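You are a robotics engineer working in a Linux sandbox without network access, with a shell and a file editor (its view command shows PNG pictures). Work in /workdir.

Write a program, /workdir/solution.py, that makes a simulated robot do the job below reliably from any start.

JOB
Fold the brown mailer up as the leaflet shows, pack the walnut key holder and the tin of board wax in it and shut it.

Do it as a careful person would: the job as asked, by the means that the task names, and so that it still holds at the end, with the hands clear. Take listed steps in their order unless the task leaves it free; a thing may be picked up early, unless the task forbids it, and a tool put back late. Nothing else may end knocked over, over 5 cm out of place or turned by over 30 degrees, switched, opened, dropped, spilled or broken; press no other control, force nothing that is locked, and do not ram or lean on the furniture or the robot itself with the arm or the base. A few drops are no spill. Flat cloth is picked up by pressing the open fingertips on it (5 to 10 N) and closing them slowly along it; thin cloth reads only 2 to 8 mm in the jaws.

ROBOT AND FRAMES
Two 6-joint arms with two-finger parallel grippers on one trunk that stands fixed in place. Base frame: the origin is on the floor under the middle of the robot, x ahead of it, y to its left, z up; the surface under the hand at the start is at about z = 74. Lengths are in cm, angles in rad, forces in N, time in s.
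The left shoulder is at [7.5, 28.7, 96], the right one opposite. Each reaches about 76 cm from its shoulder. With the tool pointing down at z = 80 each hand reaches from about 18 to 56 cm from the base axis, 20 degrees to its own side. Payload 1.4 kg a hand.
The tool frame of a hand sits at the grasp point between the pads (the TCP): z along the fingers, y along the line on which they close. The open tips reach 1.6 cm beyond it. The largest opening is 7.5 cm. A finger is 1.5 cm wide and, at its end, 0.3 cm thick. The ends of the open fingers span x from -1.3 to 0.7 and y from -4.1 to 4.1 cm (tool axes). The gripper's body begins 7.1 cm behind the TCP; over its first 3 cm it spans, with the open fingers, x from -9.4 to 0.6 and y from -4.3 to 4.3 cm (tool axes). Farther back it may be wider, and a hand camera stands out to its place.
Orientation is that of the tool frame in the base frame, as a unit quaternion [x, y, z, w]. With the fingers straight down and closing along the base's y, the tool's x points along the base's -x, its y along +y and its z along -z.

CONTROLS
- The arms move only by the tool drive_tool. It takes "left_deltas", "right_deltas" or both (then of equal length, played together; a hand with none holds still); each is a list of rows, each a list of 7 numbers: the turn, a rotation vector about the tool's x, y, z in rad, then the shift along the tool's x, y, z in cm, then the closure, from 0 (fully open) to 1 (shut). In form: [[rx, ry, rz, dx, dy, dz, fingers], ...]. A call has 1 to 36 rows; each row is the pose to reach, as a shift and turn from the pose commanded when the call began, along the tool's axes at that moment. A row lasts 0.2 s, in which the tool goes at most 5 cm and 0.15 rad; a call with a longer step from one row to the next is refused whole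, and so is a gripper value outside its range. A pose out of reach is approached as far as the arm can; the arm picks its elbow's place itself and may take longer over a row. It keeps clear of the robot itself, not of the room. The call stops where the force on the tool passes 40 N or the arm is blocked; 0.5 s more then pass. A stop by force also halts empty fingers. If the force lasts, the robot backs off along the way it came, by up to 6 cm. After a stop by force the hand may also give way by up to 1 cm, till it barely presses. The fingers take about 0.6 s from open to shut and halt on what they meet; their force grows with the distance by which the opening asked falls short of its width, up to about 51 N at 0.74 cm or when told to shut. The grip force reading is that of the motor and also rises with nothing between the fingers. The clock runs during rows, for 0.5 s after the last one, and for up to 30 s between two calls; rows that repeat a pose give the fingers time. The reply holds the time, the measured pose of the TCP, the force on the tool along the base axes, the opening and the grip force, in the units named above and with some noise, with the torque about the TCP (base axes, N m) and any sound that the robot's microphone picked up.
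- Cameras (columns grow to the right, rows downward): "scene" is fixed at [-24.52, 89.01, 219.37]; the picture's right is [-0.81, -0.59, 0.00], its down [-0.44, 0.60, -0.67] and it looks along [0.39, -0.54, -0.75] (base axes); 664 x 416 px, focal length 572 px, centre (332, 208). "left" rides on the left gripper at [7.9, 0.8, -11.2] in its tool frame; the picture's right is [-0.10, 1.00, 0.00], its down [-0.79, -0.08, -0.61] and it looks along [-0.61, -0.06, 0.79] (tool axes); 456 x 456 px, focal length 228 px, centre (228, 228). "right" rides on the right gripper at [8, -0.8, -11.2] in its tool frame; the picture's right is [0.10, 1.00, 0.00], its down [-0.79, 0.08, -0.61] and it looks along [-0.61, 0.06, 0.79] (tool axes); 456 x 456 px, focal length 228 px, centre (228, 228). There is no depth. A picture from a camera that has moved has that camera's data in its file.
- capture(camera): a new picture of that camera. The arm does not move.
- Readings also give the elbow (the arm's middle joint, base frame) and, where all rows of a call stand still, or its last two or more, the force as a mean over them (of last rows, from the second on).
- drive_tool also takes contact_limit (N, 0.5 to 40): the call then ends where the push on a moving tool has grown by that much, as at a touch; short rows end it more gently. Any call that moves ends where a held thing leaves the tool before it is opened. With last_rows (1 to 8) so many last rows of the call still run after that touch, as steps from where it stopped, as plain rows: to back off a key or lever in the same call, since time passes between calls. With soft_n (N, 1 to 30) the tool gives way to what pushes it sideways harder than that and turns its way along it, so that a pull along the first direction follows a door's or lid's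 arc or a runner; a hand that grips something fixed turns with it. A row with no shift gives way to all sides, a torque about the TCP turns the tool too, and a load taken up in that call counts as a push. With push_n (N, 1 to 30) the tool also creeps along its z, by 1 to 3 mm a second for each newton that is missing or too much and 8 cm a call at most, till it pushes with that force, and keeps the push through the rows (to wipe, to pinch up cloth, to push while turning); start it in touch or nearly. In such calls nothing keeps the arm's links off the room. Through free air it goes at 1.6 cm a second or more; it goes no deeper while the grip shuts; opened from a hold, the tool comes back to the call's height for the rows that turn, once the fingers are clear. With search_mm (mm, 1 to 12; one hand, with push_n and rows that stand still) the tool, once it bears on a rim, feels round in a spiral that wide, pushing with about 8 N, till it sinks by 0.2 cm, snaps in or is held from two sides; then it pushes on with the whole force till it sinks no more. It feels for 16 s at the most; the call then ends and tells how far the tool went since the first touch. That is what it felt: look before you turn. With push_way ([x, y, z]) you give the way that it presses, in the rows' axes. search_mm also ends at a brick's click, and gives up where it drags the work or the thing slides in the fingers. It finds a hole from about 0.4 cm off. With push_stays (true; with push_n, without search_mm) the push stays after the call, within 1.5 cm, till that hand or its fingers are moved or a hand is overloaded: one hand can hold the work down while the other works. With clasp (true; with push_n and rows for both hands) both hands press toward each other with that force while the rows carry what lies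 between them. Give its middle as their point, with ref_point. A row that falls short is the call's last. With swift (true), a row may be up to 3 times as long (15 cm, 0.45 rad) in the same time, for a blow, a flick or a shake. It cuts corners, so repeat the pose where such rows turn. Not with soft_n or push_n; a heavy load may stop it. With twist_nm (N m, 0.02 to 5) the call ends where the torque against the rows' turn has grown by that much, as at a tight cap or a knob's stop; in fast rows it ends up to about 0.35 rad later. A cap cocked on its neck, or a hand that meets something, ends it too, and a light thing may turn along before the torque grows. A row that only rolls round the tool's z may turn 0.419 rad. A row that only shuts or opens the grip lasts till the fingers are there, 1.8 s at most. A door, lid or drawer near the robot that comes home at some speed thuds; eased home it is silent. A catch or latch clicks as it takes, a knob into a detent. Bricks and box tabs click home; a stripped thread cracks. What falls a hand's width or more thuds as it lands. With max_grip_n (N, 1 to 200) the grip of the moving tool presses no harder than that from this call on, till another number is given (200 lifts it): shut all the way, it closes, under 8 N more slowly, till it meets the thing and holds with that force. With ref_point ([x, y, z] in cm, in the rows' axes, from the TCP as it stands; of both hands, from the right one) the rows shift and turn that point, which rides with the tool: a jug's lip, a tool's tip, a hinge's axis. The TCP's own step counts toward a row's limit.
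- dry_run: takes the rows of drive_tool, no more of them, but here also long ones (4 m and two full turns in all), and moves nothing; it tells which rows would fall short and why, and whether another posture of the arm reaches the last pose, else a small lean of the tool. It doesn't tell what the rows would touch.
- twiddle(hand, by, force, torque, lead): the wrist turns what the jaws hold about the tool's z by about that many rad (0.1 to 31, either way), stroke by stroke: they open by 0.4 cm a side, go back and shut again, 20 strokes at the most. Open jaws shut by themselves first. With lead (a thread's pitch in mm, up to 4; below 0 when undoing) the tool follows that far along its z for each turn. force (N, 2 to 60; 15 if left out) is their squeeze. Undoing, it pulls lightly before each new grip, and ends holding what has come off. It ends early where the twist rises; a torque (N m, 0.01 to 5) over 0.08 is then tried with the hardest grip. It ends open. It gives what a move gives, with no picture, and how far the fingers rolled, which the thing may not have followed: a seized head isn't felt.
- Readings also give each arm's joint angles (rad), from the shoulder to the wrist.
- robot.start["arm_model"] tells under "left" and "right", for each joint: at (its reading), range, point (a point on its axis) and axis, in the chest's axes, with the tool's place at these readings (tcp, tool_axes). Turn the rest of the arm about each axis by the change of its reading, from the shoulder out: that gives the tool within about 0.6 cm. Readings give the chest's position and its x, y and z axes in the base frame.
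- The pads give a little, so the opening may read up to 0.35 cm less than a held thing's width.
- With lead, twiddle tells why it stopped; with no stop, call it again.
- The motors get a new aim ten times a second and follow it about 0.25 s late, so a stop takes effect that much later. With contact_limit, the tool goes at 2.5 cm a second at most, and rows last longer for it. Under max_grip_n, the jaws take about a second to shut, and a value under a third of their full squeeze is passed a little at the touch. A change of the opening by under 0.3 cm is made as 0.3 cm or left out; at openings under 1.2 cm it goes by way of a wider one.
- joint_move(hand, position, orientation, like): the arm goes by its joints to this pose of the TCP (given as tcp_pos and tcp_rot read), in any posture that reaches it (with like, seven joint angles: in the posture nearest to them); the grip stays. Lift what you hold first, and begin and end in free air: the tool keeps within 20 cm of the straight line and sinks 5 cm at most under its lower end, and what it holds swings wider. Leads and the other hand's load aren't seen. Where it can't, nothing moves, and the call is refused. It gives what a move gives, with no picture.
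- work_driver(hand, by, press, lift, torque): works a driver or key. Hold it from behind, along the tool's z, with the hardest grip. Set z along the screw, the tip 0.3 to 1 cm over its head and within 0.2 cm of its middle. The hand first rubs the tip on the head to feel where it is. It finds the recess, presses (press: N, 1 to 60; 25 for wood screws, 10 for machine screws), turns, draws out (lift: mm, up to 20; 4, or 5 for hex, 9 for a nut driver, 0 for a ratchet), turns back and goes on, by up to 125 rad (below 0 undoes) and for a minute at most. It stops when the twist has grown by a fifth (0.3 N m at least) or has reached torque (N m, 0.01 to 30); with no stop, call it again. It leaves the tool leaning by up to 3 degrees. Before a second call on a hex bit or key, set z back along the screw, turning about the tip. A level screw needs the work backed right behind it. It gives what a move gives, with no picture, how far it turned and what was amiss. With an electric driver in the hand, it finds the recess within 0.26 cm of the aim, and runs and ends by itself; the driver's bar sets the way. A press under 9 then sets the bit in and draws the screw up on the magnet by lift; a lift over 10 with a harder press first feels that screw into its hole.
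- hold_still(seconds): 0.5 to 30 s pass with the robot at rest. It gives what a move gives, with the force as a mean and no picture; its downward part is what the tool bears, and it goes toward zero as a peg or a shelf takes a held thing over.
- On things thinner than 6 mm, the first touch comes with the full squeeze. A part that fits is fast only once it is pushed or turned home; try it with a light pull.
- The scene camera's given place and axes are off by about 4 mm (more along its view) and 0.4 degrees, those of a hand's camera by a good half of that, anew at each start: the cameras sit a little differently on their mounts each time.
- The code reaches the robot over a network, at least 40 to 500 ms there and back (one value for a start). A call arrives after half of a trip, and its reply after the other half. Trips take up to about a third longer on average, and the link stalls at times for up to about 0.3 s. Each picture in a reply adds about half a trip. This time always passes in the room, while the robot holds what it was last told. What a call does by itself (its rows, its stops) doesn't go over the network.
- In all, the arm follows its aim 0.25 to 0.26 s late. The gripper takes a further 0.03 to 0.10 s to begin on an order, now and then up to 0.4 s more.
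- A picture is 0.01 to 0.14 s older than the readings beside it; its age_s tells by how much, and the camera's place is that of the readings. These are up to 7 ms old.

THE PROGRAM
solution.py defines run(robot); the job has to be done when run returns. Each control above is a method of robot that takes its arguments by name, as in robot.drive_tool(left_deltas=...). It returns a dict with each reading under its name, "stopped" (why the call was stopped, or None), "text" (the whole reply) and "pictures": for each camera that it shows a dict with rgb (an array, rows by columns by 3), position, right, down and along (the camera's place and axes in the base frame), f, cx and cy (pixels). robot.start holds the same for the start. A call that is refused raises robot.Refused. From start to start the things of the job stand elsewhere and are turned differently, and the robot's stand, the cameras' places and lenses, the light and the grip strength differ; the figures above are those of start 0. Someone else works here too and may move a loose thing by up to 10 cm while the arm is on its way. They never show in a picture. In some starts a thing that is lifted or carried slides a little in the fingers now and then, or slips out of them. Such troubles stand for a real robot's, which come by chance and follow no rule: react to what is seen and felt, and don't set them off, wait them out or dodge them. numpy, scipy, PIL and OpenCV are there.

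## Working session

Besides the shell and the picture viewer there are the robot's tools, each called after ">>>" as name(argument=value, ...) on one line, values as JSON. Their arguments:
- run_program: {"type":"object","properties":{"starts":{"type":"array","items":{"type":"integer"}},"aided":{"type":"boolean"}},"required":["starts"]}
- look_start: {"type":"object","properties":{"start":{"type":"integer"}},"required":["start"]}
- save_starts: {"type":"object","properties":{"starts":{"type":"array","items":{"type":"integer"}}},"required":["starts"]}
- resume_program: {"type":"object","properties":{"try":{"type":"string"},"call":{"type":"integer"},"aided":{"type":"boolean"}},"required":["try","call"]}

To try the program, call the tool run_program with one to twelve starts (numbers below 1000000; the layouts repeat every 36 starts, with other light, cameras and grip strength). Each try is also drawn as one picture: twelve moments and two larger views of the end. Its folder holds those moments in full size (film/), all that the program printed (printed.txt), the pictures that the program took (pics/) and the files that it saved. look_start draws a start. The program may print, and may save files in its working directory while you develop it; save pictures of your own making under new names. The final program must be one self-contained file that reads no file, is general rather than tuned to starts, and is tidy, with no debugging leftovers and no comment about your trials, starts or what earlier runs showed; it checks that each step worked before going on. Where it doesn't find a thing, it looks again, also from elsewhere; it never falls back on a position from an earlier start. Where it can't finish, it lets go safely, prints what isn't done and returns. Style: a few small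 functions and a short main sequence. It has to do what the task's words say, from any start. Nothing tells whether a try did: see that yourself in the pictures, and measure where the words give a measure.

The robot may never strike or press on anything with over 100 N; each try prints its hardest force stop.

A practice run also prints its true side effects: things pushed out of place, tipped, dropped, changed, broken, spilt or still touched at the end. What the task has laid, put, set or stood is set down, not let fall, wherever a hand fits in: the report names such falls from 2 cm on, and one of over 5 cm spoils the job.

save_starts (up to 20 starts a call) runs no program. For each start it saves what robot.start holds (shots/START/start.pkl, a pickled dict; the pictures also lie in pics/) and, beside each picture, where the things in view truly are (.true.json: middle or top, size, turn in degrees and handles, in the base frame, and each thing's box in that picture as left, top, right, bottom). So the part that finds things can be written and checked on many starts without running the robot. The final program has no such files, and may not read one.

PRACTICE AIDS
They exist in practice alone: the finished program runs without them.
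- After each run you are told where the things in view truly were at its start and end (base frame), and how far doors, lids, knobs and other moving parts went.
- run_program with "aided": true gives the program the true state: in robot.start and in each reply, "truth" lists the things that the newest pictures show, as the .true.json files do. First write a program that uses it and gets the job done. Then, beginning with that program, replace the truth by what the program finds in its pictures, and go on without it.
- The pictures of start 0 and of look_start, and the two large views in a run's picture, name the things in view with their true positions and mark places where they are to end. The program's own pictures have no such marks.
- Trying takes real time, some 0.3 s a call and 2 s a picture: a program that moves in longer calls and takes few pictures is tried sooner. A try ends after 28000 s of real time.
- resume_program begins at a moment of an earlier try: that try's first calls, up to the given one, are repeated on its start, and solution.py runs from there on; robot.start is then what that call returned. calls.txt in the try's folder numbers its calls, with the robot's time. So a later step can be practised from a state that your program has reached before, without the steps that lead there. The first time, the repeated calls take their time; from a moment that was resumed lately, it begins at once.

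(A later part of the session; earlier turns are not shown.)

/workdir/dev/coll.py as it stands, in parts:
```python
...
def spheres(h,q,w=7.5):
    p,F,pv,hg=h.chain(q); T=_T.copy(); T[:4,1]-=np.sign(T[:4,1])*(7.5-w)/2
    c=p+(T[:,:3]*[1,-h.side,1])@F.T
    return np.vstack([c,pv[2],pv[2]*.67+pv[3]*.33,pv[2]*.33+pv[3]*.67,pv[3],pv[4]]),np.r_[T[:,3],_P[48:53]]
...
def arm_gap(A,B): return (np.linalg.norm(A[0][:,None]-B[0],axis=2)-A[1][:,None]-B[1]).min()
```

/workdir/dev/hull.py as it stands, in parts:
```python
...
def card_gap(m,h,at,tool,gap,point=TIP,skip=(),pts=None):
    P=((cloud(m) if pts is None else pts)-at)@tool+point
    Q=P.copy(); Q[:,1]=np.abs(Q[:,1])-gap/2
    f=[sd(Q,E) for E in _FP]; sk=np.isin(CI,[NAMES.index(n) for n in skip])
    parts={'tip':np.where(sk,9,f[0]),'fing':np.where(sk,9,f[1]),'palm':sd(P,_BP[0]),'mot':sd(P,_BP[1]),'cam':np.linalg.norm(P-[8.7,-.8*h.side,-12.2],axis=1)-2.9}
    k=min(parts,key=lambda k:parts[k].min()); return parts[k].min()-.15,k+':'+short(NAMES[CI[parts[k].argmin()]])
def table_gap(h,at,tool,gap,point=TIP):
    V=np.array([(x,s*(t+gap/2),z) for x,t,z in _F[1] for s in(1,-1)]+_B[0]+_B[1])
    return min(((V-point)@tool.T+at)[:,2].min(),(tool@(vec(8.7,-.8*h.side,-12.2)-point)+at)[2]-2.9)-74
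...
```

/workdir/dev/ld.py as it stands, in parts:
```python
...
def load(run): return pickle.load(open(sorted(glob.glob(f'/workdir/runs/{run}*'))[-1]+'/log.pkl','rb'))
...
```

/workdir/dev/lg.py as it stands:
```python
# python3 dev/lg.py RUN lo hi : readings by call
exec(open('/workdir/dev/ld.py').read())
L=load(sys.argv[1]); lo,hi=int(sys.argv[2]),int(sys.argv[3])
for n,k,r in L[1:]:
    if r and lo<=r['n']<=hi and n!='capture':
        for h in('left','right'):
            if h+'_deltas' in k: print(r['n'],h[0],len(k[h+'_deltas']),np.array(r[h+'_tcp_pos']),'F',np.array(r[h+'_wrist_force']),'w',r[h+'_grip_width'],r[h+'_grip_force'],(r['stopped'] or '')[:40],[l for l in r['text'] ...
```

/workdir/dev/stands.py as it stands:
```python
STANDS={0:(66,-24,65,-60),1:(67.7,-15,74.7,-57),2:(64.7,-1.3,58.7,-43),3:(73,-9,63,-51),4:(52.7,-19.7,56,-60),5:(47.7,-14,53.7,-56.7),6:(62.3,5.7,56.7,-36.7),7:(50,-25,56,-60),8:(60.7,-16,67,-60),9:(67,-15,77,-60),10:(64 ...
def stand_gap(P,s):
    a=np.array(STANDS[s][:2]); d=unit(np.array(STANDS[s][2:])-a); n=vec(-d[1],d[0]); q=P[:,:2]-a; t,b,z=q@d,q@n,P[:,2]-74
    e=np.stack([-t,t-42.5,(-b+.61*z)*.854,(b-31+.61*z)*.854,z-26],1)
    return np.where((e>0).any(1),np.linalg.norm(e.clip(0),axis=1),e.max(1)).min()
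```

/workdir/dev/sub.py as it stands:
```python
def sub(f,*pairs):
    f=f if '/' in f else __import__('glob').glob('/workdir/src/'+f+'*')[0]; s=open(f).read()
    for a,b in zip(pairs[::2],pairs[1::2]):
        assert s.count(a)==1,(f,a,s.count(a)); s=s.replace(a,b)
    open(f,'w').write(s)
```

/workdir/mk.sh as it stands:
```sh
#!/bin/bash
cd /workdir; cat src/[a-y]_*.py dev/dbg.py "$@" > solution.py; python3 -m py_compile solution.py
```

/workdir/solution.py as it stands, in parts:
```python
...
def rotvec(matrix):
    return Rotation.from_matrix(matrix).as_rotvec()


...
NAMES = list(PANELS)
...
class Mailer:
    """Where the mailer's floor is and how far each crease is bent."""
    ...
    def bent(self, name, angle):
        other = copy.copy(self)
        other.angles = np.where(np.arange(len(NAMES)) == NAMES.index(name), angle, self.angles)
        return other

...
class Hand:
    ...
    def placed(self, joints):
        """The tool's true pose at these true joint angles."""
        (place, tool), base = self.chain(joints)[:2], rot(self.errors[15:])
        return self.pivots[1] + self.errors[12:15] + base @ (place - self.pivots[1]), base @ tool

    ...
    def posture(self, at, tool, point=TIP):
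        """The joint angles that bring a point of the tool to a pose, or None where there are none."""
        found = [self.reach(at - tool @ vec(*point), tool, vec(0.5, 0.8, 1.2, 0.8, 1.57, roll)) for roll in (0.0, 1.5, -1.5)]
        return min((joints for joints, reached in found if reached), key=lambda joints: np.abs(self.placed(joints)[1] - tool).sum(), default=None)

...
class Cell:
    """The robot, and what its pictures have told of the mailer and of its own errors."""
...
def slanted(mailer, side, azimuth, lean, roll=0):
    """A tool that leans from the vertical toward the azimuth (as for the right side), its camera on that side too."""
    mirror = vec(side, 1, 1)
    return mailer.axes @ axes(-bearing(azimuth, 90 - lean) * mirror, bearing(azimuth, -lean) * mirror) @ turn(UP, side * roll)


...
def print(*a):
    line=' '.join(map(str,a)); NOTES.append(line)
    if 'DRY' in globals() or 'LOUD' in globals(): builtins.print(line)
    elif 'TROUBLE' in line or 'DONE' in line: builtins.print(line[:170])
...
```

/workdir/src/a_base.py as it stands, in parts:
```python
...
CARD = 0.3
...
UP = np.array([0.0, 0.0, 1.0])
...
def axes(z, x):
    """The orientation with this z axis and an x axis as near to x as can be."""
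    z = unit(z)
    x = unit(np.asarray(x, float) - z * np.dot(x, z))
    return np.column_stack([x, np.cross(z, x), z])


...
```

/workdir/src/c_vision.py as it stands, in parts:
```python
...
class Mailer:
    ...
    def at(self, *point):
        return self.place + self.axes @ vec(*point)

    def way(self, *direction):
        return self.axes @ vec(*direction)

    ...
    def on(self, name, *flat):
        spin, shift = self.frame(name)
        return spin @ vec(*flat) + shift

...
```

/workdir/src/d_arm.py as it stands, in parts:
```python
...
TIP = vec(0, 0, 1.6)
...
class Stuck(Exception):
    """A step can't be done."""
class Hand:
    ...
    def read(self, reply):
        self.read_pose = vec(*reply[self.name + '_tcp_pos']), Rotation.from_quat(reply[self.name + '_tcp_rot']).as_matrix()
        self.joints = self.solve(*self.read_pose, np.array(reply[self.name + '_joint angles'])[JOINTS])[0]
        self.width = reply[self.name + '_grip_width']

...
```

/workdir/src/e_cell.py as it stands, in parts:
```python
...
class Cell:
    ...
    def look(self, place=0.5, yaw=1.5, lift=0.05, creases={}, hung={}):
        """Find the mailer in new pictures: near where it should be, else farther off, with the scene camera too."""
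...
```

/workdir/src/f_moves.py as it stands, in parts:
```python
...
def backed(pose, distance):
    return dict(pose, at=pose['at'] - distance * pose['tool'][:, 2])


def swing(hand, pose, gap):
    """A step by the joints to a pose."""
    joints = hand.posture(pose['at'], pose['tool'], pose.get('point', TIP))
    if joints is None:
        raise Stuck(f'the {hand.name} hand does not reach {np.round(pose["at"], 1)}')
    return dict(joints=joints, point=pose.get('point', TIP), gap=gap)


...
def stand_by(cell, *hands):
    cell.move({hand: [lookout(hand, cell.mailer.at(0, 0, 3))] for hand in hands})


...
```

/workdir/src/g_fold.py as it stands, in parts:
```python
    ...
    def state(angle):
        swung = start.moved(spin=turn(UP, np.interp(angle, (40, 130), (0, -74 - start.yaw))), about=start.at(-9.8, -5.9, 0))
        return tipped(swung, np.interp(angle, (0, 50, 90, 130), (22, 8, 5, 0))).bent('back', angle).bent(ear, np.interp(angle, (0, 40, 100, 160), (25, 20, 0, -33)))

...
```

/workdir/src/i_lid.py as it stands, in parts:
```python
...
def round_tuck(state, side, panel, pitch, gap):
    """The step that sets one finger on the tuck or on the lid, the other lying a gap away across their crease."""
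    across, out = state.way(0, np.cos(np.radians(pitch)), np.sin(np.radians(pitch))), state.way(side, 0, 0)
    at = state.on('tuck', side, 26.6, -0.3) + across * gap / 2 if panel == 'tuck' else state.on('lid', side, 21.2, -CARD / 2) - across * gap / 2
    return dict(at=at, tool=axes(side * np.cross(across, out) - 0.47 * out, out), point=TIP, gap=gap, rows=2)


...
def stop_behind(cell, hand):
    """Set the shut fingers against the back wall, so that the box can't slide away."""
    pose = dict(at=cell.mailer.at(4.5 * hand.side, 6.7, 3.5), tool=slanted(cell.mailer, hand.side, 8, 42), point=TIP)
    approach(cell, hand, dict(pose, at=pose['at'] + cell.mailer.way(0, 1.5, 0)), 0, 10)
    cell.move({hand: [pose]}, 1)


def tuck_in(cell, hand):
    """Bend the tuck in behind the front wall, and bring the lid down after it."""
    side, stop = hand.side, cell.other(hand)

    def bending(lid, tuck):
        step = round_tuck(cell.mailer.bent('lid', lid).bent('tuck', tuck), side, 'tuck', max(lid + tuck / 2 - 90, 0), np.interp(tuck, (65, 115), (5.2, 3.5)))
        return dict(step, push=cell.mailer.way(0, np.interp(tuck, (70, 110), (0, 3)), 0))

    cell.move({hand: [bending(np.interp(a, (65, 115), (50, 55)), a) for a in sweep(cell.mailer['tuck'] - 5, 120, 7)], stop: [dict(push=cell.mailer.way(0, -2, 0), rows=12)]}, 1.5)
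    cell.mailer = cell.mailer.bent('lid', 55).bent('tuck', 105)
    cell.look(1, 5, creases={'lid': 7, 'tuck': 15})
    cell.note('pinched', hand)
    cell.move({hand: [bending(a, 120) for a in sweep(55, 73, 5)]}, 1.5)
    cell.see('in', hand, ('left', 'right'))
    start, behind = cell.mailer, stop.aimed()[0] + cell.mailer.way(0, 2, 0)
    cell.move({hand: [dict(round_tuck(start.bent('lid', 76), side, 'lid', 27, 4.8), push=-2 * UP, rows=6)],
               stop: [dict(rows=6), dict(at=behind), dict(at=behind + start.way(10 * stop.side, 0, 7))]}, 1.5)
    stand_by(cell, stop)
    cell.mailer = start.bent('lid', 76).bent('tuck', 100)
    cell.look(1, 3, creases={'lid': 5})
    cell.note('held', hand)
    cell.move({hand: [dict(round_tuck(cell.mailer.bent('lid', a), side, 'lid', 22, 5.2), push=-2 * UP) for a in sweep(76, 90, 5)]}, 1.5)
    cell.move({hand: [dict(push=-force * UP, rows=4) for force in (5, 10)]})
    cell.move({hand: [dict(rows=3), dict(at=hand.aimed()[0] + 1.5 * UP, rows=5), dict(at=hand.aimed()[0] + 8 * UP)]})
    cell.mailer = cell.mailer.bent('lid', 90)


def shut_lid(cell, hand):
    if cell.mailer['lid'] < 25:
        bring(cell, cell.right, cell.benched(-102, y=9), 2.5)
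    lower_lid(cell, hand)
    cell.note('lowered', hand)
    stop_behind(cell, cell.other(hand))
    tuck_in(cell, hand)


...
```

```bash
cd /workdir && cat dev/pv.py dev/fv.py | cut -c1-220; python3 dev/pv.py 090_start6 479-485
```

```text
# raw pictures by call number: pv.py RUN n n n ... [s=scale] [c=cols]
exec(open('/workdir/dev/ld.py').read())
P={r['n']:(k['camera'],r) for n,k,r in load(sys.argv[1])[1:] if n=='capture'}; o=dict(s=1,c=3); ims=[]; ns=[]
for a in sys.argv[2:]:
    if '=' in a: o[a[0]]=float(a[2:])
    elif '-' in a: lo,hi=map(int,a.split('-')); ns+=[n for n in range(lo,hi+1) if n in P]
    else: ns.append(int(a))
for n in ns:
    cam,r=P[n]; im=(255*(r['pictures'][cam]['rgb'][:,:,::-1]/255.)**.8).astype(np.uint8)
    if cam=='scene': im=im[:,104:560]
    im=cv2.resize(im,None,fx=o['s'],fy=o['s'],interpolation=cv2.INTER_AREA); cv2.putText(im,f'{n} {cam}',(3,14),0,.5,(0,255,255),1); ims.append(im)
sheet(ims,int(o['c']))
# overlays of logged fits: fv.py RUN lo hi [scale cols]  (call numbers)
exec(open('/workdir/dev/ld.py').read())
d=sorted(glob.glob(f'/workdir/runs/{sys.argv[1]}*'))[-1]; lo,hi=map(int,sys.argv[2:4]); sc=float(sys.argv[4]) if sys.argv[4:] else .75
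P={r['n']:r for n,k,r in load(sys.argv[1])[1:] if n=='capture'}; ims=[]
for f in pickle.load(open(d+'/fits.pkl','rb')):
    if lo<=f['n']<=hi:
        for n,cam,eye,ax in f['views']:
            v=View(P[n]['pictures'][cam]); v.eye,v.axes=eye,ax; v.rgb=255*(P[n]['pictures'][cam]['rgb']/255.)**.8
            im=draw(thaw(Mailer,f['after']),v,max(sc,1)) if 'raw' not in sys.argv else cv2.resize(v.rgb[:,:,::-1].astype(np.uint8),None,fx=max(sc,1),fy=max(sc,1),interpolation=cv2.INTER_CUBIC)
            if sc<1: im=cv2.resize(im,None,fx=sc,fy=sc,interpolation=cv2.INTER_AREA)
            cv2.putText(im,f'{n} {cam}',(3,14),0,.5,(0,255,255),1); ims.append(im)
print(len(ims)); sheet(ims[:16],int(sys.argv[5]) if sys.argv[5:] else 4)
```

View /workdir/view/a.png

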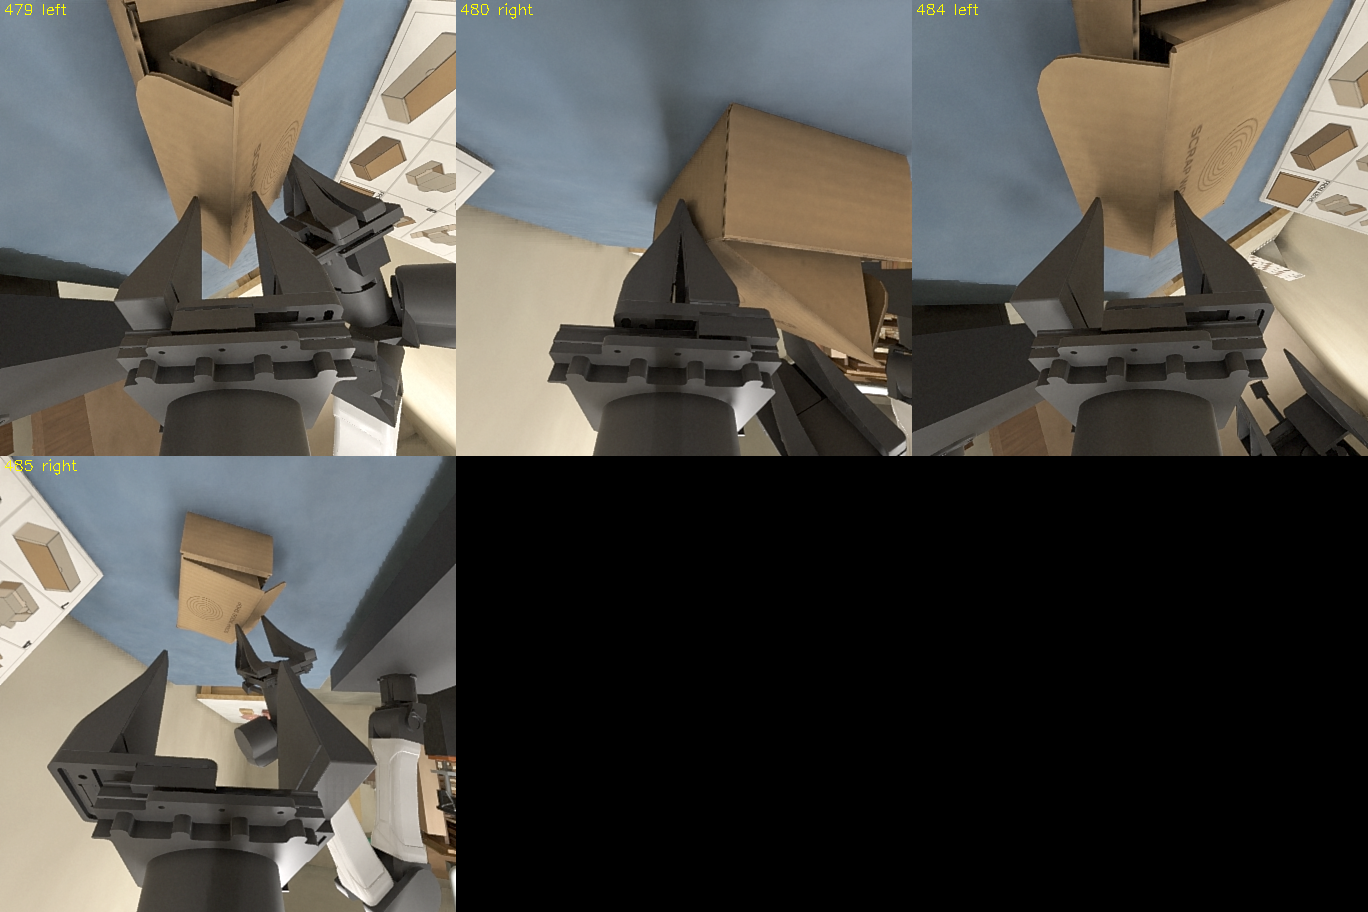

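```bash
cd /workdir && sed -n '1030p;1033p;1065p' solution.py | cut -c1-200; head -12 runs/090_start33/notes.txt | cut -c1-200; python3 dev/lg.py 090_start33 41 44 | cut -c1-200;  sed -n 6,20p runs/090_start21/notes.txt | cut -c1-160; python3 dev/lg.py 090_start21 79 86 | cut -c1-200; sed -n 5,14p runs/090_start6/notes.txt | cut -c1-160; python3 dev/lg.py 090_start6 43 49 | cut -c1-200; cat dev/d.sh dev/all.sh; cat dev/dry.py | cut -c1-260
```

```text
    cell.move({hand: [dict(at=mailer.at(-4, -5.7, 0.15)), dict(point=(0, inner * 2, 1.6), push=press, rows=5)]}, 0.5)
    cell.move({hand: [dict(tool=turn(crease, 32) @ tool, push=press)]}, 1, max_grip_n=10)
    cell.move({hand: [swing(hand, backed(before, 4), 4), before]})
[4] found: [36.  10.7  0.2] -106 t0 true [36.1 10.6  0.1] -107 t0 q[828   2] 
[16] == survey: [36.1 10.9  0.2] -107 t0 true [36.1 10.6  0.1] -107 t0 q[511  10] 
edge 14.0 bench [40. 10.]
   at key holder [46.1 49.3] 165 [([45.8, 49.0, 74.9], 167.0)]
   at tin [ 23.5 -30.6] 90 [([23.8, -29.0, 74.9], 170.0)]
[22] slid: [43.1 10.4  0.2] -63 t0 true [43.1 10.   0.2] -64 t0 q[395  19] 
[28] slid: [43.4  9.8  0.2] -53 t0 true [43.3  9.4  0.2] -54 t0 q[412  56] 
[42] pinch: [43.3  9.8  0.2] -53 t0 true [43.3  9.4  0.2] -54 t0 q[432   1] 
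[43] TROUBLE left hand out of reach, approached as far as the arm can: row 11 (row 11: the arm would meet the robot's body; short by 0.3 cm and 0.035 rad) ['fold_front:1116', 'scoop_front:1065', 'move
[48] == fold_front_l: [43.   9.9  0.2] -53 t0 true [43.3  9.4  0.2] -54 t0 q[628  11] 
[50] TROUBLE left hand out of reach, approached as far as the arm can: row 12 (row 12: the arm would meet the robot's body; short by 0.7 cm and 0.035 rad) ['fold_front:1116', 'scoop_front:1065', 'move
[55] == fold_front_l: [43.   9.9  0.2] -53 t0 true [43.3  9.4  0.2] -54 t0 q[633  11] 
43 l 15 [27.69  4.9  80.54] F [ 0.1 -2.4 -0.8] w 4.0 0.1  []
44 l 11 [23.58  5.6  85.66] F [-0.6  1.  -1.7] w 4.0 0.1  []
   seen key holder [41.3 31.1] 4 [([40.9, 31.3, 74.9], -176.0)]
[32] == park_l: [45.2  4.3  0.1] 101 t0 true [45.2  4.5  0.2] 102 t0 q[467   5] 
[38] slid: [50.3  9.2  0.2] 68 t0 true [50.4  9.4  0.2] 68 t0 q[360  63] 
[44] slid: [49.1  7.9  0.1] 39 t0 true [49.2  7.9  0.2] 39 t0 q[374  45] 
[50] slid: [47.4  7.2  0.2] 18 t0 true [47.5  7.2  0.2] 18 t0 q[375  28] 
[56] slid: [45.9  6.4  0.1] 1 t0 true [46.   6.4  0.2] 1 t0 q[407  19] 
[62] slid: [44.5  6.7  0.2] -19 t0 true [44.6  6.6  0.2] -18 t0 q[431   1] 
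[68] slid: [43.1  7.3  0.1] -37 t0 true [43.2  7.2  0.2] -37 t0 q[395  15] 
[74] slid: [43.6  8.1  0.2] -52 t0 true [43.6  8.1  0.2] -52 t0 q[428   9] 
[85] TROUBLE stopped in row 13 (left hand): the force on the tool passed its limit at 40 N (the readings are from after the stop); the commanded pose is now the
[91] == fold_front_l: [43.5  8.1  0.2] -52 t0 true [43.7  8.1  0.2] -52 t0 q[585   5] 
[105] pinch: [43.6  7.8  0.2] -52 t0 true [43.6  8.1  0.2] -52 t0 q[396   0] front=14/15
[114] under: [43.6  8.2  0.3] -51 t0 true [43.6  8.1  0.1] -52 t0 q[316  30] front=15/15 | tip [-2.7 -9.6  1.2] F [ 1.  1. -1.] w 4.0
[118] raised: [44.4  8.8  0.3] -57 t0 true [44.5  8.7  0.1] -57 t0 q[607  22] front=52/52 | tip [-3.  -7.1  3.9] F [ 1.  6. -2.] w 4.03
[130] bent: [44.8  7.8  0.2] -56 t1 true [44.9  8.1  0.1] -56 t0 q[318  37] front=139/142 Rfe=0/-11 Lfe=-0/-11 | tip [-3.1 -2.4  2.7] F [ 1.  1. -6.] w 0.26
79 l 5 [33.64  5.3  76.57] F [-0.2  0.8  1.1] w 6.98 0.1  []
80 l 3 [33.56  5.52 76.13] F [-1.8  0.9  1.1] w 6.98 0.0  []
81 l 3 [33.91  5.18 76.34] F [-2.1  1.3  0.7] w 6.98 0.0  []
82 l 8 [33.76  5.17 75.67] F [-1.4  0.  25.8] w 6.98 0.2  []
83 l 4 [33.99  5.37 75.63] F [-3.8  0.6 25.7] w 6.37 13.2  []
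84 l 8 [34.14  5.5  75.99] F [-3.4  0.9 25.4] w 6.37 11.5  []
85 l 14 [34.37  6.26 77.74] F [ 1.4 -0.2  0.9] w 5.86 0.1 stopped in row 13 (left hand): the force []
86 l 11 [38.17  8.22 83.17] F [-1.8  0.7 -0.4] w 1.95 0.1  []
   at tin [32.2 -7.5] 180 [([34.4, -6.8, 74.9], 121.0)]
   seen tin [34. -7.] 180 [([34.4, -6.8, 74.9], 121.0)]
   seen tin [34.1 -6.9] 135 [([34.4, -6.8, 74.9], 121.0)]
[34] == park_r: [33.4 23.3  0.1] -54 t1 true [34.1 23.3  0.1] -55 t0 q[700   4] 
[40] slid: [43.3 18.8  0.2] -55 t1 true [43.8 18.9  0.2] -55 t0 q[400  21] 
[48] TROUBLE stopped in row 4 (left hand): the force on the tool passed its limit at 40 N (the readings are from after the stop); the commanded pose is now the 
[54] == fold_front_l: [43.  18.9  0.1] -55 t0 true [43.8 18.9  0.2] -55 t0 q[637  11] 
[68] pinch: [43.1 18.7  0.1] -55 t0 true [43.7 18.8  0.2] -55 t0 q[423   1] 
[77] under: [43.2 19.   0.2] -54 t0 true [43.7 18.8  0.1] -55 t0 q[339  65]  | tip [ -3.3 -11.5   1. ] F [  9.  12. -17.] w 4.0
[81] raised: [45.2 20.2  0.3] -66 t0 true [45.7 19.8  0.1] -66 t0 q[652  34] front=41/39 | tip [-3.4 -8.4  3.7] F [0. 2. 6.] w 4.03
45 l 5 [33.41 16.1  76.34] F [0.1 0.  0.6] w 7.0 0.1  []
46 l 3 [33.33 16.2  76.05] F [-0.7  0.4  0.8] w 7.0 0.1  []
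47 l 3 [33.5  16.14 76.16] F [-2.2  0.7  1.5] w 7.0 0.1  []
48 l 8 [33.77 15.92 75.81] F [-0.2  0.3  1.1] w 7.0 0.1 stopped in row 4 (left hand): the force  []
49 l 11 [34.04 15.66 82.87] F [-0.2  0.6 -1.5] w 7.0 0.1  []
#!/bin/bash
cd /workdir; python3 dev/dry.py ${1:-9} | grep -v '^   !! . card[^,]*$' | cut -c1-200 | sed 's/\(== [a-z_]*\).*/\1/' | tr '\n' '~' | sed 's/~==/ ==/g' | tr '~' '\n'
#!/bin/bash
cd /workdir; for b in "$@"; do echo $b; done | xargs -P2 -I{} sh -c 'python3 dev/dry.py {} > /tmp/d_{}.txt 2>&1'
for b in "$@"; do echo "$b $(grep '^edge' /tmp/d_$b.txt) $(grep -o '== park_.' /tmp/d_$b.txt | cut -c9 | tr -d '\n') | $(grep '!!' /tmp/d_$b.txt | python3 -c "
import sys,re
W={}
for l in sys.stdin:
    st='/'.join(re.findall(r' (\w+):\d+',l)[:2])
    for k,v in re.findall(r'(arms|. body|. stand|. table) (-?[\d.]+)',l): W[st+':'+k]=min(W.get(st+':'+k,9),float(v))
print(', '.join(f'{k} {v}' for k,v in W.items() if v<(.7 if 'stand' in k[-6:] else -.35)))")"; grep 'TROUBLE\|Error' /tmp/d_$b.txt | head -1 | cut -c1-190; done
# kinematic dry run of solution.py: python3 dev/dry.py START
import sys,pickle,json,glob,os,traceback,numpy as np
from scipy.spatial.transform import Rotation
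s=sys.argv[1]; G={}
exec(compile(open('/workdir/solution.py').read(),'solution.py','exec'),G); exec(open('/workdir/dev/hull.py').read(),G)
st=pickle.load(open(f'/workdir/shots/{s}/start.pkl','rb'))
st['truth']=[t for f in glob.glob(f'/workdir/shots/{s}/pics/*.true.json') for t in json.load(open(f))['things']]
coll=G['coll']; C=G['Cell']; TIP=G['TIP']; clock=[0,0]; seen=set()
def move(c,steps,speed=3.0,**k):
    plans={}
    for h,way in steps.items():
        A=[]; cmd=h.command; h.command=lambda q,p,A=A,cmd=cmd:(A.append((q,h.gap,cmd(q,p))),A[-1][2])[1]
        try: rows=h.plan(way,speed)
        finally: del h.command
        h.deltas(rows); plans[h]=A
    st=[f for f in traceback.extract_stack() if f.filename=='solution.py' and f.name not in('run','<dictcomp>','work','attempt')]
    W={}; n=max(map(len,plans.values())); clock[0]+=.9+.2*n; pts=G['cloud'](c.mailer) if c.mailer else None
    def keep(k,v,t=''):
        if v<W.get(k,(99,))[0]: W[k]=(v,t)
    for i in range(n):
        Q={h:(plans[h][min(i,len(plans[h])-1)] if h in plans else (h.aim,h.gap,getattr(h,'cq',h.aim))) for h in c.hands.values()}
        S={h:coll.spheres(h,*Q[h][:2]) for h in Q}; SC={h:coll.spheres(h,Q[h][2],Q[h][1]) for h in Q}; keep('arms',min(coll.arm_gap(*S.values()),coll.arm_gap(*SC.values()))-1)
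        for h in Q:
            at,R=h.placed(Q[h][0]); at=at+R@TIP; N=h.name[0]
            if h in plans and i%2==0: keep(N+' stand',stand_gap(hand_pts(at,R,Q[h][1],S[h]),int(s)%36))
            if h in plans: keep(N+' body',min(coll.body_gap(S[h]),coll.body_gap(SC[h]))-1); keep(N+' table',G['table_gap'](h,at,R,Q[h][1])-1); keep(N+' joint',G['margin'](h,Q[h][0])*10); keep(N+' cjoint',G['margin'](h,Q[h][2])*10+.5)
            if pts is not None and not any(f.name=='carry' for f in st):
                g,t=G['card_gap'](c.mailer,h,at,R,max(Q[h][1],.3),pts=pts)
                if h in plans and not(t.startswith('tip') and g>-.7): keep(N+' card',g,t)
    bad={k:v for k,v in W.items() if v[0]<.7}
    key=tuple(f.lineno for f in st)
    if bad and key not in seen: seen.add(key); print('   !!',', '.join(f'{k} {v:.1f} {t}' for k,(v,t) in bad.items()),' '.join(f'{f.name}:{f.lineno}' for f in st))
    for h in plans:
        c.clicked|=any(f.name=='seat_side' for f in st); h.cq=plans[h][-1][2]; h.joints=h.aim-(h.true_joints(h.aim)-h.aim); h.sent_joints=h.joints; h.width=(.7 if st[-1].name=='fold_wing' else c.wares[h].width if h.gap==0 and any(f.name in('pick','convey') for
class Fake: Refused=type('R',(Exception,),{}); start=st
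exec(open('/workdir/dev/stands.py').read()); unit,vec=G['unit'],G['vec']
def hand_pts(at,R,gap,S):
    V=np.array([(x,s*(t+gap/2),z) for x,t,z in G['_F'][0]+G['_F'][1] for s in(1,-1)]+G['_B'][0]+G['_B'][1]+[(8.7+a,b,-12.2+d) for a in(-2.2,2.2) for b in(-3,3) for d in(-2.2,2.2)])
    W=S[0][-5:]; r=S[1][-5:,None]; return np.vstack([(V-TIP)@R.T+at,W+r*(1,0,0),W+r*(0,-1,0),W+r*(.7,-.7,0)])
T={t['name']:t for t in st['truth']}
def look(c,*a,**k):
    clock[1]+=2; f=sys._getframe(1)
    if f.f_code.co_name=='push_over': c.mailer=c.mailer.bent(f.f_locals['panel'],f.f_locals['sprung'])
    return []
def search(c,views):
    c.mailer=G['true_mailer'](T)
    for it in c.wares.values(): t=[t for n,t in T.items() if it.name in n][0]; it.place=vec(*t['centre'][:2],74); it.yaw=t['yaw']
def tm(s,views,blank):
    P=G['TOP_VIEW']; a,b,c,d=STANDS[int(sys.argv[1])%36]; v=G['View'](st['pictures']['scene']); bare=v.sample(v.tan,v.project(P)[0])<.2; s.edge=min((17,22,27,32),key=lambda e:abs(e-P[0,np.argmax(bare.mean(0)>.2),0]))
    s.room=np.min([np.linalg.norm(P[...,:2]-p,axis=2) for p in np.linspace((a,b),(c,d),30)],0)
class V: camera='left'; locate=lambda s:(0,0,0)
C.look=look; C.search=search; C.move=move; C.fit=lambda *a,**k:100; C.find_fingertips=lambda *a:0; C.picture=lambda *a:clock.__setitem__(1,clock[1]+1) or V()
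def note(c,tag,h=None): m=c.mailer; tag.startswith('==') and print(tag,m.place.round(1),round(m.yaw))
C.note=note; G['TableMap'].__init__=tm; G['Item'].spotted=lambda s,v:True; G['Log'].save=lambda s:0; G['DRY']=True; _t=C.told; C.told=lambda c,w,i=None:i or _t(c,w)
G['run'](Fake()); print('dry time %.0f s, %d pictures'%tuple(clock))
```

```bash
cd /workdir && cat dev/sub.py && cat > /tmp/e.py <<'EOF'
exec(open('dev/sub.py').read())
sub('i_', """    at = state.on('tuck', side, 26.6, -0.3) + across * gap / 2 if panel == 'tuck' else state.on('lid', side, 21.2, -CARD / 2) - across * gap / 2
    return dict(at=at, tool=axes(side * np.cross(across, out) - 0.47 * out, out), point=TIP, gap=gap, rows=2)""",
"""    at = state.on('tuck', -2 * side, 26.6, -0.3) + across * gap / 2 if panel == 'tuck' else state.on('lid', -2 * side, 21.2, -CARD / 2) - across * gap / 2
    return dict(at=at, tool=axes(side * np.cross(across, out) - 0.75 * out, out), point=TIP, gap=gap, rows=2)""",
"at=cell.mailer.at(4.5 * hand.side, 6.7, 3.5)","at=cell.mailer.at(4 * hand.side, 6.7, 3.5)",
"np.interp(tuck, (70, 110), (0, 3))","np.interp(tuck, (70, 110), (0, 4.5))",
"stop: [dict(push=cell.mailer.way(0, -2, 0), rows=12)]","stop: [dict(push=cell.mailer.way(0, -3.5, 0), rows=12)]")
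EOF
python3 /tmp/e.py && ./mk.sh exp/g1.py && for s in 6 21 5; do dev/d.sh $s | grep -A8 fold_tuck_l | cut -c1-220; done; cat dev/rs.py | cut -c1-200; cat exp/peek.py | cut -c1-250
```

```text
def sub(f,*pairs):
    f=f if '/' in f else __import__('glob').glob('/workdir/src/'+f+'*')[0]; s=open(f).read()
    for a,b in zip(pairs[::2],pairs[1::2]):
        assert s.count(a)==1,(f,a,s.count(a)); s=s.replace(a,b)
    open(f,'w').write(s)
   !! l table 0.5 , l card 0.7 fing:Li fold_side:1346 raise_side:1257 == fold_side_l == fold_side_r == pack_l == pack_r == fold_wing_r == fold_wing_l == fold_tuck_l
   !! arms 0.4  shut_lid:1569 stop_behind:1534
   !! arms -0.9  shut_lid:1570 tuck_in:1545
   !! arms -0.7  shut_lid:1570 tuck_in:1549 == shut_lid_l
DONE
dry time 655 s, 178 pictures
   !! l table 0.5 , l card 0.7 fing:Li fold_side:1346 raise_side:1257 == fold_side_l == fold_side_r == pack_l == pack_r == fold_wing_r == fold_wing_l == fold_tuck_l
   !! arms 0.4  shut_lid:1569 stop_behind:1534
   !! arms -0.9  shut_lid:1570 tuck_in:1545
   !! arms -0.7  shut_lid:1570 tuck_in:1549 == shut_lid_l
DONE
dry time 683 s, 184 pictures
   !! l table 0.5 , l card 0.7 fing:Li fold_side:1346 raise_side:1257 == fold_side_l == fold_side_r == pack_l == pack_r == fold_wing_r == fold_wing_l == fold_tuck_l
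   !! arms 0.4  shut_lid:1569 stop_behind:1534
   !! arms -0.9  shut_lid:1570 tuck_in:1545
   !! arms -0.7  shut_lid:1570 tuck_in:1549 == shut_lid_l
DONE
dry time 683 s, 182 pictures
# append a checkpoint to solution.py: rs.py RUN NAME
import sys,glob,pickle,zlib,base64
d=sorted(glob.glob(f'/workdir/runs/{sys.argv[1]}*'))[-1]; n,s=pickle.load(open(d+'/ck.pkl','rb'))[sys.argv[2]]
open('/workdir/solution.py','a').write(f'\nRESUME={base64.b85encode(zlib.compress(pickle.dumps((sys.argv[2],n,s))))!r}\n'); print('resume',d.split('/')[-1],'call',n)
LOUD=True
def peek(c,tag,h):
    c.picture('scene'); T=c.robot.T; g=lambda n:T[tname(n)]['now']; m=c.mailer.laid(); s=h.side; at,tool=h.pose(TIP); o,t,i=g(('outer',s)),g(('top',s)),g(('inner',s)); S=lambda a:np.sin(np.radians(a))
    print(c.robot.n,tag,'o %.1f t %.1f i %.1f f %.1f b %.1f u %.2f'%(o,t,i,g('front'),g('back'),9.82+6.3*S(90-o)-.67*S(t+o-90)+6.4*S(o+t+i-270)),'w',h.width,'z %.1f'%(at[2]-74),'tilt %.0f'%np.degrees((m.axes.T@tool)[0,2]*s),'CLICK'*c.clicked)
```

```bash
cd /workdir && cat > dev/st.py <<'EOF'
# scan stop poses for the lid
import sys,pickle,numpy as np,itertools
G={}; exec(compile(open('/workdir/solution.py').read(),'solution.py','exec'),G); exec(open('/workdir/dev/hull.py').read(),G); globals().update(G)
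st=pickle.load(open('/workdir/shots/6/start.pkl','rb'))
class F: start=st
c=Cell(F()); m=Mailer(40,9,-102)
for n in NAMES[1:]: m=m.bent(n,90)
m=m.bent(('wing',1),100).bent(('wing',-1),100)
def left(u,lean,lid,tuck):
    s=m.bent('lid',lid).bent('tuck',tuck); pitch=max(lid+tuck/2-90,0); gap=np.interp(tuck,(65,115),(5.2,3.5))
    across,out=s.way(0,np.cos(np.radians(pitch)),np.sin(np.radians(pitch))),s.way(-1,0,0)
    return s,s.on('tuck',u,26.6,-.3)+across*gap/2+s.way(0,1.5*(tuck>100),0),axes(-np.cross(across,out)-lean*out,out),gap
R=[]
for u,lean in((-1,.47),(1,.75),(2,.75),(2,1.)):
  Ls=[left(u,lean,*a) for a in((50,65),(55,120),(73,120))]; QL=[c.left.posture(a,t) for s,a,t,g in Ls]
  print(u,lean,[None if q is None else round(G['margin'](c.left,q),2) for q in QL],[round(card_gap(s,c.left,a,t,g)[0],1) for s,a,t,g in Ls])
  if any(q is None for q in QL): continue
  for su,az,sl,roll in itertools.product((4.5,3),(8,20),(42,52),(0,40,-40,-80,80)):
    at,tool=m.at(su,6.7,3.5),slanted(m,1,az,sl,roll); q=c.right.posture(at,tool)
    if q is None: continue
    err=np.linalg.norm(rotvec(c.right.placed(q)[1]@tool.T))
    gap=min(coll.arm_gap(coll.spheres(c.left,ql,l[3]),coll.spheres(c.right,q,0))-1 for ql,l in zip(QL,Ls))
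    cg=min(card_gap(l[0],c.right,at+m.way(0,.5,0),tool,.3) for l in Ls)
    R.append((round(gap,1),u,lean,su,az,sl,roll,round(err,2),round(G['margin'](c.right,q),2),round(cg[0],1),cg[1],round(table_gap(c.right,at,tool,0)-1,1)))
for r in R:
    if r[0]>.8 and r[7]<.05 and r[9]>0 and r[3]-r[1]<=3.5 or r[1:7]==(-1,.47,4.5,8,42,0): print(r)
EOF
python3 dev/st.py | cut -c1-150 | head -60
```

```text
(no output)
```

```bash
cd /workdir && python3 dev/st.py 2>&1 | tail -5; head -c 1500 dev/hull.py
```

```text
# clearance of a hand from the card, the table, the robot; needs ld.py loaded
from scipy.spatial import ConvexHull
import sys; sys.path.insert(0,'/workdir/dev'); import coll
def _pl(v): return np.unique(ConvexHull(np.array(v,float)).equations.round(5),axis=0)
_F=[[(x,t,1.6) for x in(-.6,.6) for t in(0,.3)]+[(x,t,-2.5) for x in(-4.5,.6) for t in(0,1.)],
    [(x,t,-2.5) for x in(-4.5,.6) for t in(0,1.)]+[(x,t,z) for x in(-10.2,.6) for t in(.2,2.3) for z in(-5.3,-7.1)]]
_B=[[(x,y,z) for x in(-9.4,.6) for y in(-4.3,4.3) for z in(-7.1,-10.1)],
    [(-4.3+3*np.cos(a),3*np.sin(a),z) for a in np.arange(8)*np.pi/4 for z in(-10,-22)]]
_FP,_BP=[_pl(v) for v in _F],[_pl(v) for v in _B]
_g=np.stack(np.meshgrid(np.arange(-23,23.1,.5),np.arange(-12.1,29.3,.5)),-1).reshape(-1,2); _i=panel_at(_g)
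CP=np.vstack([np.c_[_g[_i>=0],np.zeros((_i>=0).sum())],EDGE_POINT]); CI=np.r_[_i[_i>=0],EDGE_PANEL]
def cloud(m):
    T,S=m.poses(); return np.einsum('nij,nj->ni',T[CI],CP[:])+S[CI]
def sd(P,E): return (P@E[:,:3].T+E[:,3]).max(1)
def card_gap(m,h,at,tool,gap,point=TIP,skip=(),pts=None):
    P=((cloud(m) if pts is None else pts)-at)@tool+point
    Q=P.copy(); Q[:,1]=np.abs(Q[:,1])-gap/2
    f=[sd(Q,E) for E in _FP]; sk=np.isin(CI,[NAMES.index(n) for n in skip])
    parts={'tip':np.where(sk,9,f[0]),'fing':np.where(sk,9,f[1]),'palm':sd(P,_BP[0]),'mot':sd(P,_BP[1]),'cam':np.linalg.norm(P-[8.7,-.8*h.side,-12.2],axis=1)-2.9}
    k=min(parts,key=lambda k:parts[k].min()); return parts[k].min()-.15,k+':'+shor
```

```bash
cd /workdir && sed -i 's/globals().update(G)/globals().update(G); del print/' dev/st.py && python3 dev/st.py 2>&1 | sed 's/np.float64//g' | cut -c1-150 | head -50
```

```text
-1 0.47 [(0.65), (0.77), (0.38)] [(-0.0), (-0.4), (-0.4)]
1 0.75 [(0.74), (0.74), (0.37)] [(-0.1), (-0.4), (-0.4)]
2 0.75 [(0.76), (0.75), (0.38)] [(-0.1), (-0.4), (-0.4)]
2 1.0 [(0.72), (0.71), (0.38)] [(-0.1), (-0.4), (-0.4)]
((4.0), -1, 0.47, 4.5, 8, 42, 0, (0.0), (0.96), (0.3), 'fing:lid', (4.2))
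((2.5), 1, 0.75, 4.5, 8, 42, 0, (0.0), (0.96), (0.3), 'fing:lid', (4.2))
((4.3), 1, 0.75, 4.5, 8, 42, 40, (0.0), (0.94), (0.2), 'tip:lid', (5.0))
((7.0), 1, 0.75, 4.5, 8, 42, 80, (0.0), (0.91), (0.4), 'tip:back', (5.0))
((4.2), 1, 0.75, 4.5, 8, 52, 0, (0.0), (0.81), (0.1), 'fing:back', (1.4))
((5.5), 1, 0.75, 4.5, 8, 52, 40, (0.0), (0.78), (0.2), 'tip:back', (2.6))
((7.2), 1, 0.75, 4.5, 8, 52, 80, (0.0), (0.76), (0.4), 'tip:back', (4.3))
((3.3), 1, 0.75, 4.5, 20, 42, 0, (0.0), (0.86), (0.2), 'tip:lid', (4.2))
((4.3), 1, 0.75, 4.5, 20, 42, 40, (0.0), (0.85), (0.4), 'tip:back', (5.0))
((7.2), 1, 0.75, 4.5, 20, 42, 80, (0.0), (0.84), (0.3), 'tip:back', (5.0))
((5.1), 1, 0.75, 4.5, 20, 52, 0, (0.0), (0.69), (0.4), 'tip:lid', (1.4))
((5.7), 1, 0.75, 4.5, 20, 52, 40, (0.0), (0.68), (0.4), 'tip:back', (2.6))
((7.3), 1, 0.75, 4.5, 20, 52, 80, (0.0), (0.67), (0.3), 'tip:back', (4.3))
((1.6), 1, 0.75, 3, 8, 42, 0, (0.0), (0.97), (0.3), 'fing:lid', (4.2))
((3.8), 1, 0.75, 3, 8, 42, 40, (0.0), (0.95), (0.2), 'tip:back', (5.0))
((5.9), 1, 0.75, 3, 8, 42, 80, (0.0), (0.92), (0.4), 'tip:back', (5.0))
((4.7), 1, 0.75, 3, 8, 52, 40, (0.0), (0.8), (0.2), 'tip:back', (2.6))
((6.6), 1, 0.75, 3, 8, 52, 80, (0.0), (0.77), (0.4), 'tip:back', (4.3))
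((2.2), 1, 0.75, 3, 20, 42, 0, (0.0), (0.87), (0.3), 'tip:back', (4.2))
((3.7), 1, 0.75, 3, 20, 42, 40, (0.0), (0.86), (0.4), 'tip:back', (5.0))
((6.4), 1, 0.75, 3, 20, 42, 80, (0.0), (0.85), (0.3), 'tip:back', (5.0))
((3.9), 1, 0.75, 3, 20, 52, 0, (0.0), (0.7), (0.4), 'tip:back', (1.4))
((4.9), 1, 0.75, 3, 20, 52, 40, (0.0), (0.69), (0.4), 'tip:back', (2.6))
((6.7), 1, 0.75, 3, 20, 52, 80, (0.0), (0.68), (0.3), 'tip:back', (4.3))
((1.9), 2, 0.75, 4.5, 8, 42, 0, (0.0), (0.96), (0.3), 'fing:lid', (4.2))
((3.9), 2, 0.75, 4.5, 8, 42, 40, (0.0), (0.94), (0.2), 'tip:lid', (5.0))
((6.2), 2, 0.75, 4.5, 8, 42, 80, (0.0), (0.91), (0.4), 'tip:back', (5.0))
((3.4), 2, 0.75, 4.5, 8, 52, 0, (0.0), (0.81), (0.1), 'fing:back', (1.4))
((4.9), 2, 0.75, 4.5, 8, 52, 40, (0.0), (0.78), (0.2), 'tip:back', (2.6))
((6.8), 2, 0.75, 4.5, 8, 52, 80, (0.0), (0.76), (0.4), 'tip:back', (4.3))
((2.6), 2, 0.75, 4.5, 20, 42, 0, (0.0), (0.86), (0.2), 'tip:lid', (4.2))
((3.9), 2, 0.75, 4.5, 20, 42, 40, (0.0), (0.85), (0.4), 'tip:back', (5.0))
((6.7), 2, 0.75, 4.5, 20, 42, 80, (0.0), (0.84), (0.3), 'tip:back', (5.0))
((4.3), 2, 0.75, 4.5, 20, 52, 0, (0.0), (0.69), (0.4), 'tip:lid', (1.4))
((5.2), 2, 0.75, 4.5, 20, 52, 40, (0.0), (0.68), (0.4), 'tip:back', (2.6))
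((6.9), 2, 0.75, 4.5, 20, 52, 80, (0.0), (0.67), (0.3), 'tip:back', (4.3))
((1.0), 2, 0.75, 3, 8, 42, 0, (0.0), (0.97), (0.3), 'fing:lid', (4.2))
((3.6), 2, 0.75, 3, 8, 42, 40, (0.0), (0.95), (0.2), 'tip:back', (5.0))
((5.2), 2, 0.75, 3, 8, 42, 80, (0.0), (0.92), (0.4), 'tip:back', (5.0))
((4.2), 2, 0.75, 3, 8, 52, 40, (0.0), (0.8), (0.2), 'tip:back', (2.6))
((6.1), 2, 0.75, 3, 8, 52, 80, (0.0), (0.77), (0.4), 'tip:back', (4.3))
((1.7), 2, 0.75, 3, 20, 42, 0, (0.0), (0.87), (0.3), 'tip:back', (4.2))
((3.5), 2, 0.75, 3, 20, 42, 40, (0.0), (0.86), (0.4), 'tip:back', (5.0))
((5.8), 2, 0.75, 3, 20, 42, 80, (0.0), (0.85), (0.3), 'tip:back', (5.0))
((3.2), 2, 0.75, 3, 20, 52, 0, (0.0), (0.7), (0.4), 'tip:back', (1.4))
((4.5), 2, 0.75, 3, 20, 52, 40, (0.0), (0.69), (0.4), 'tip:back', (2.6))
```

```bash
cd /workdir && cat > /tmp/e.py <<'EOF'
exec(open('dev/sub.py').read())
sub('i_', "at=cell.mailer.at(4 * hand.side, 6.7, 3.5), tool=slanted(cell.mailer, hand.side, 8, 42)","at=cell.mailer.at(3 * hand.side, 6.7, 3.5), tool=slanted(cell.mailer, hand.side, 12, 42, 55)",
"""    cell.mailer = cell.mailer.bent('lid', 90)


def shut_lid""","""

def shut_lid""",
"""    tuck_in(cell, hand)

""","""    tuck_in(cell, hand)
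    stand_by(cell, hand)
    cell.mailer = cell.mailer.bent('lid', 74)
    cell.look(1, 3, creases={'lid': 14})
    if cell.mailer['lid'] < 68:
        cell.mailer = cell.mailer.bent('tuck', 50)
        raise Stuck('the tuck has not gone in')

""")
sub('g_',"swing(hand, backed(before, 4), 4), before]","swing(hand, dict(before, at=backed(before, 1)['at'] + 3 * UP), 4), before]",
"[dict(at=mailer.at(-4, -5.7, 0.15)), dict(point=(0, inner * 2, 1.6), push=press, rows=5)]","[dict(at=mailer.at(-4, -5.7, 0.15), rows=3), dict(point=(0, inner * 2, 1.6), push=press, rows=8)]")
EOF
python3 /tmp/e.py && ./mk.sh exp/g1.py && for s in 6 33; do dev/d.sh $s | grep -A8 fold_tuck_l | cut -c1-220 | tail -n +2; done; dev/d.sh 33 | head -8; cat exp/g3.py; echo 'SEE=True; LOUD=True' > exp/g4.py; ./mk.sh exp/g4.py; python3 dev/rs.py 090_start6 fold_tuck_l
```

```text
   !! arms 0.1  shut_lid:1569 tuck_in:1545
   !! arms 0.3  shut_lid:1569 tuck_in:1549 == shut_lid_l == press_lid_l == press_lid_l == press_lid_l == press_lid_l
[0] TROUBLE press lid fails ['work:1679']
dry time 707 s, 188 pictures
   !! arms 0.1  shut_lid:1569 tuck_in:1545
   !! arms 0.3  shut_lid:1569 tuck_in:1549 == shut_lid_l == press_lid_l == press_lid_l == press_lid_l == press_lid_l
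[0] TROUBLE press lid fails ['work:1679']
dry time 727 s, 191 pictures
== survey
edge 17 bench [40. 16.] == park_l
   !! arms 0.1  fold_front:1117 unpin:1049 == fold_front_l == fold_back_l
   !! arms 0.2  stand_front:1180 push_over:984
   !! arms 0.2  stand_front:1180 push_over:986 == stand_front_r == turn_ears_in_l == turn_ears_in_r
   !! l table 0.5 , l card 0.7 fing:Li fold_side:1346 raise_side:1257 == fold_side_l == fold_side_r == pack_l
   !! r body 0.3  pack:1456 park:1442 pick:1393
   !! r body 0.2  pack:1456 park:1442 pick:1401
SEE=True
resume 090_start6 call 471
```

```bash
cd /workdir && sed -i "s/    if f.f_code.co_name=='push_over'/    if f.f_code.co_name=='shut_lid': c.mailer=c.mailer.bent('lid',90)\n&/" dev/dry.py && grep -c shut_lid dev/dry.py
```

```text
1
```

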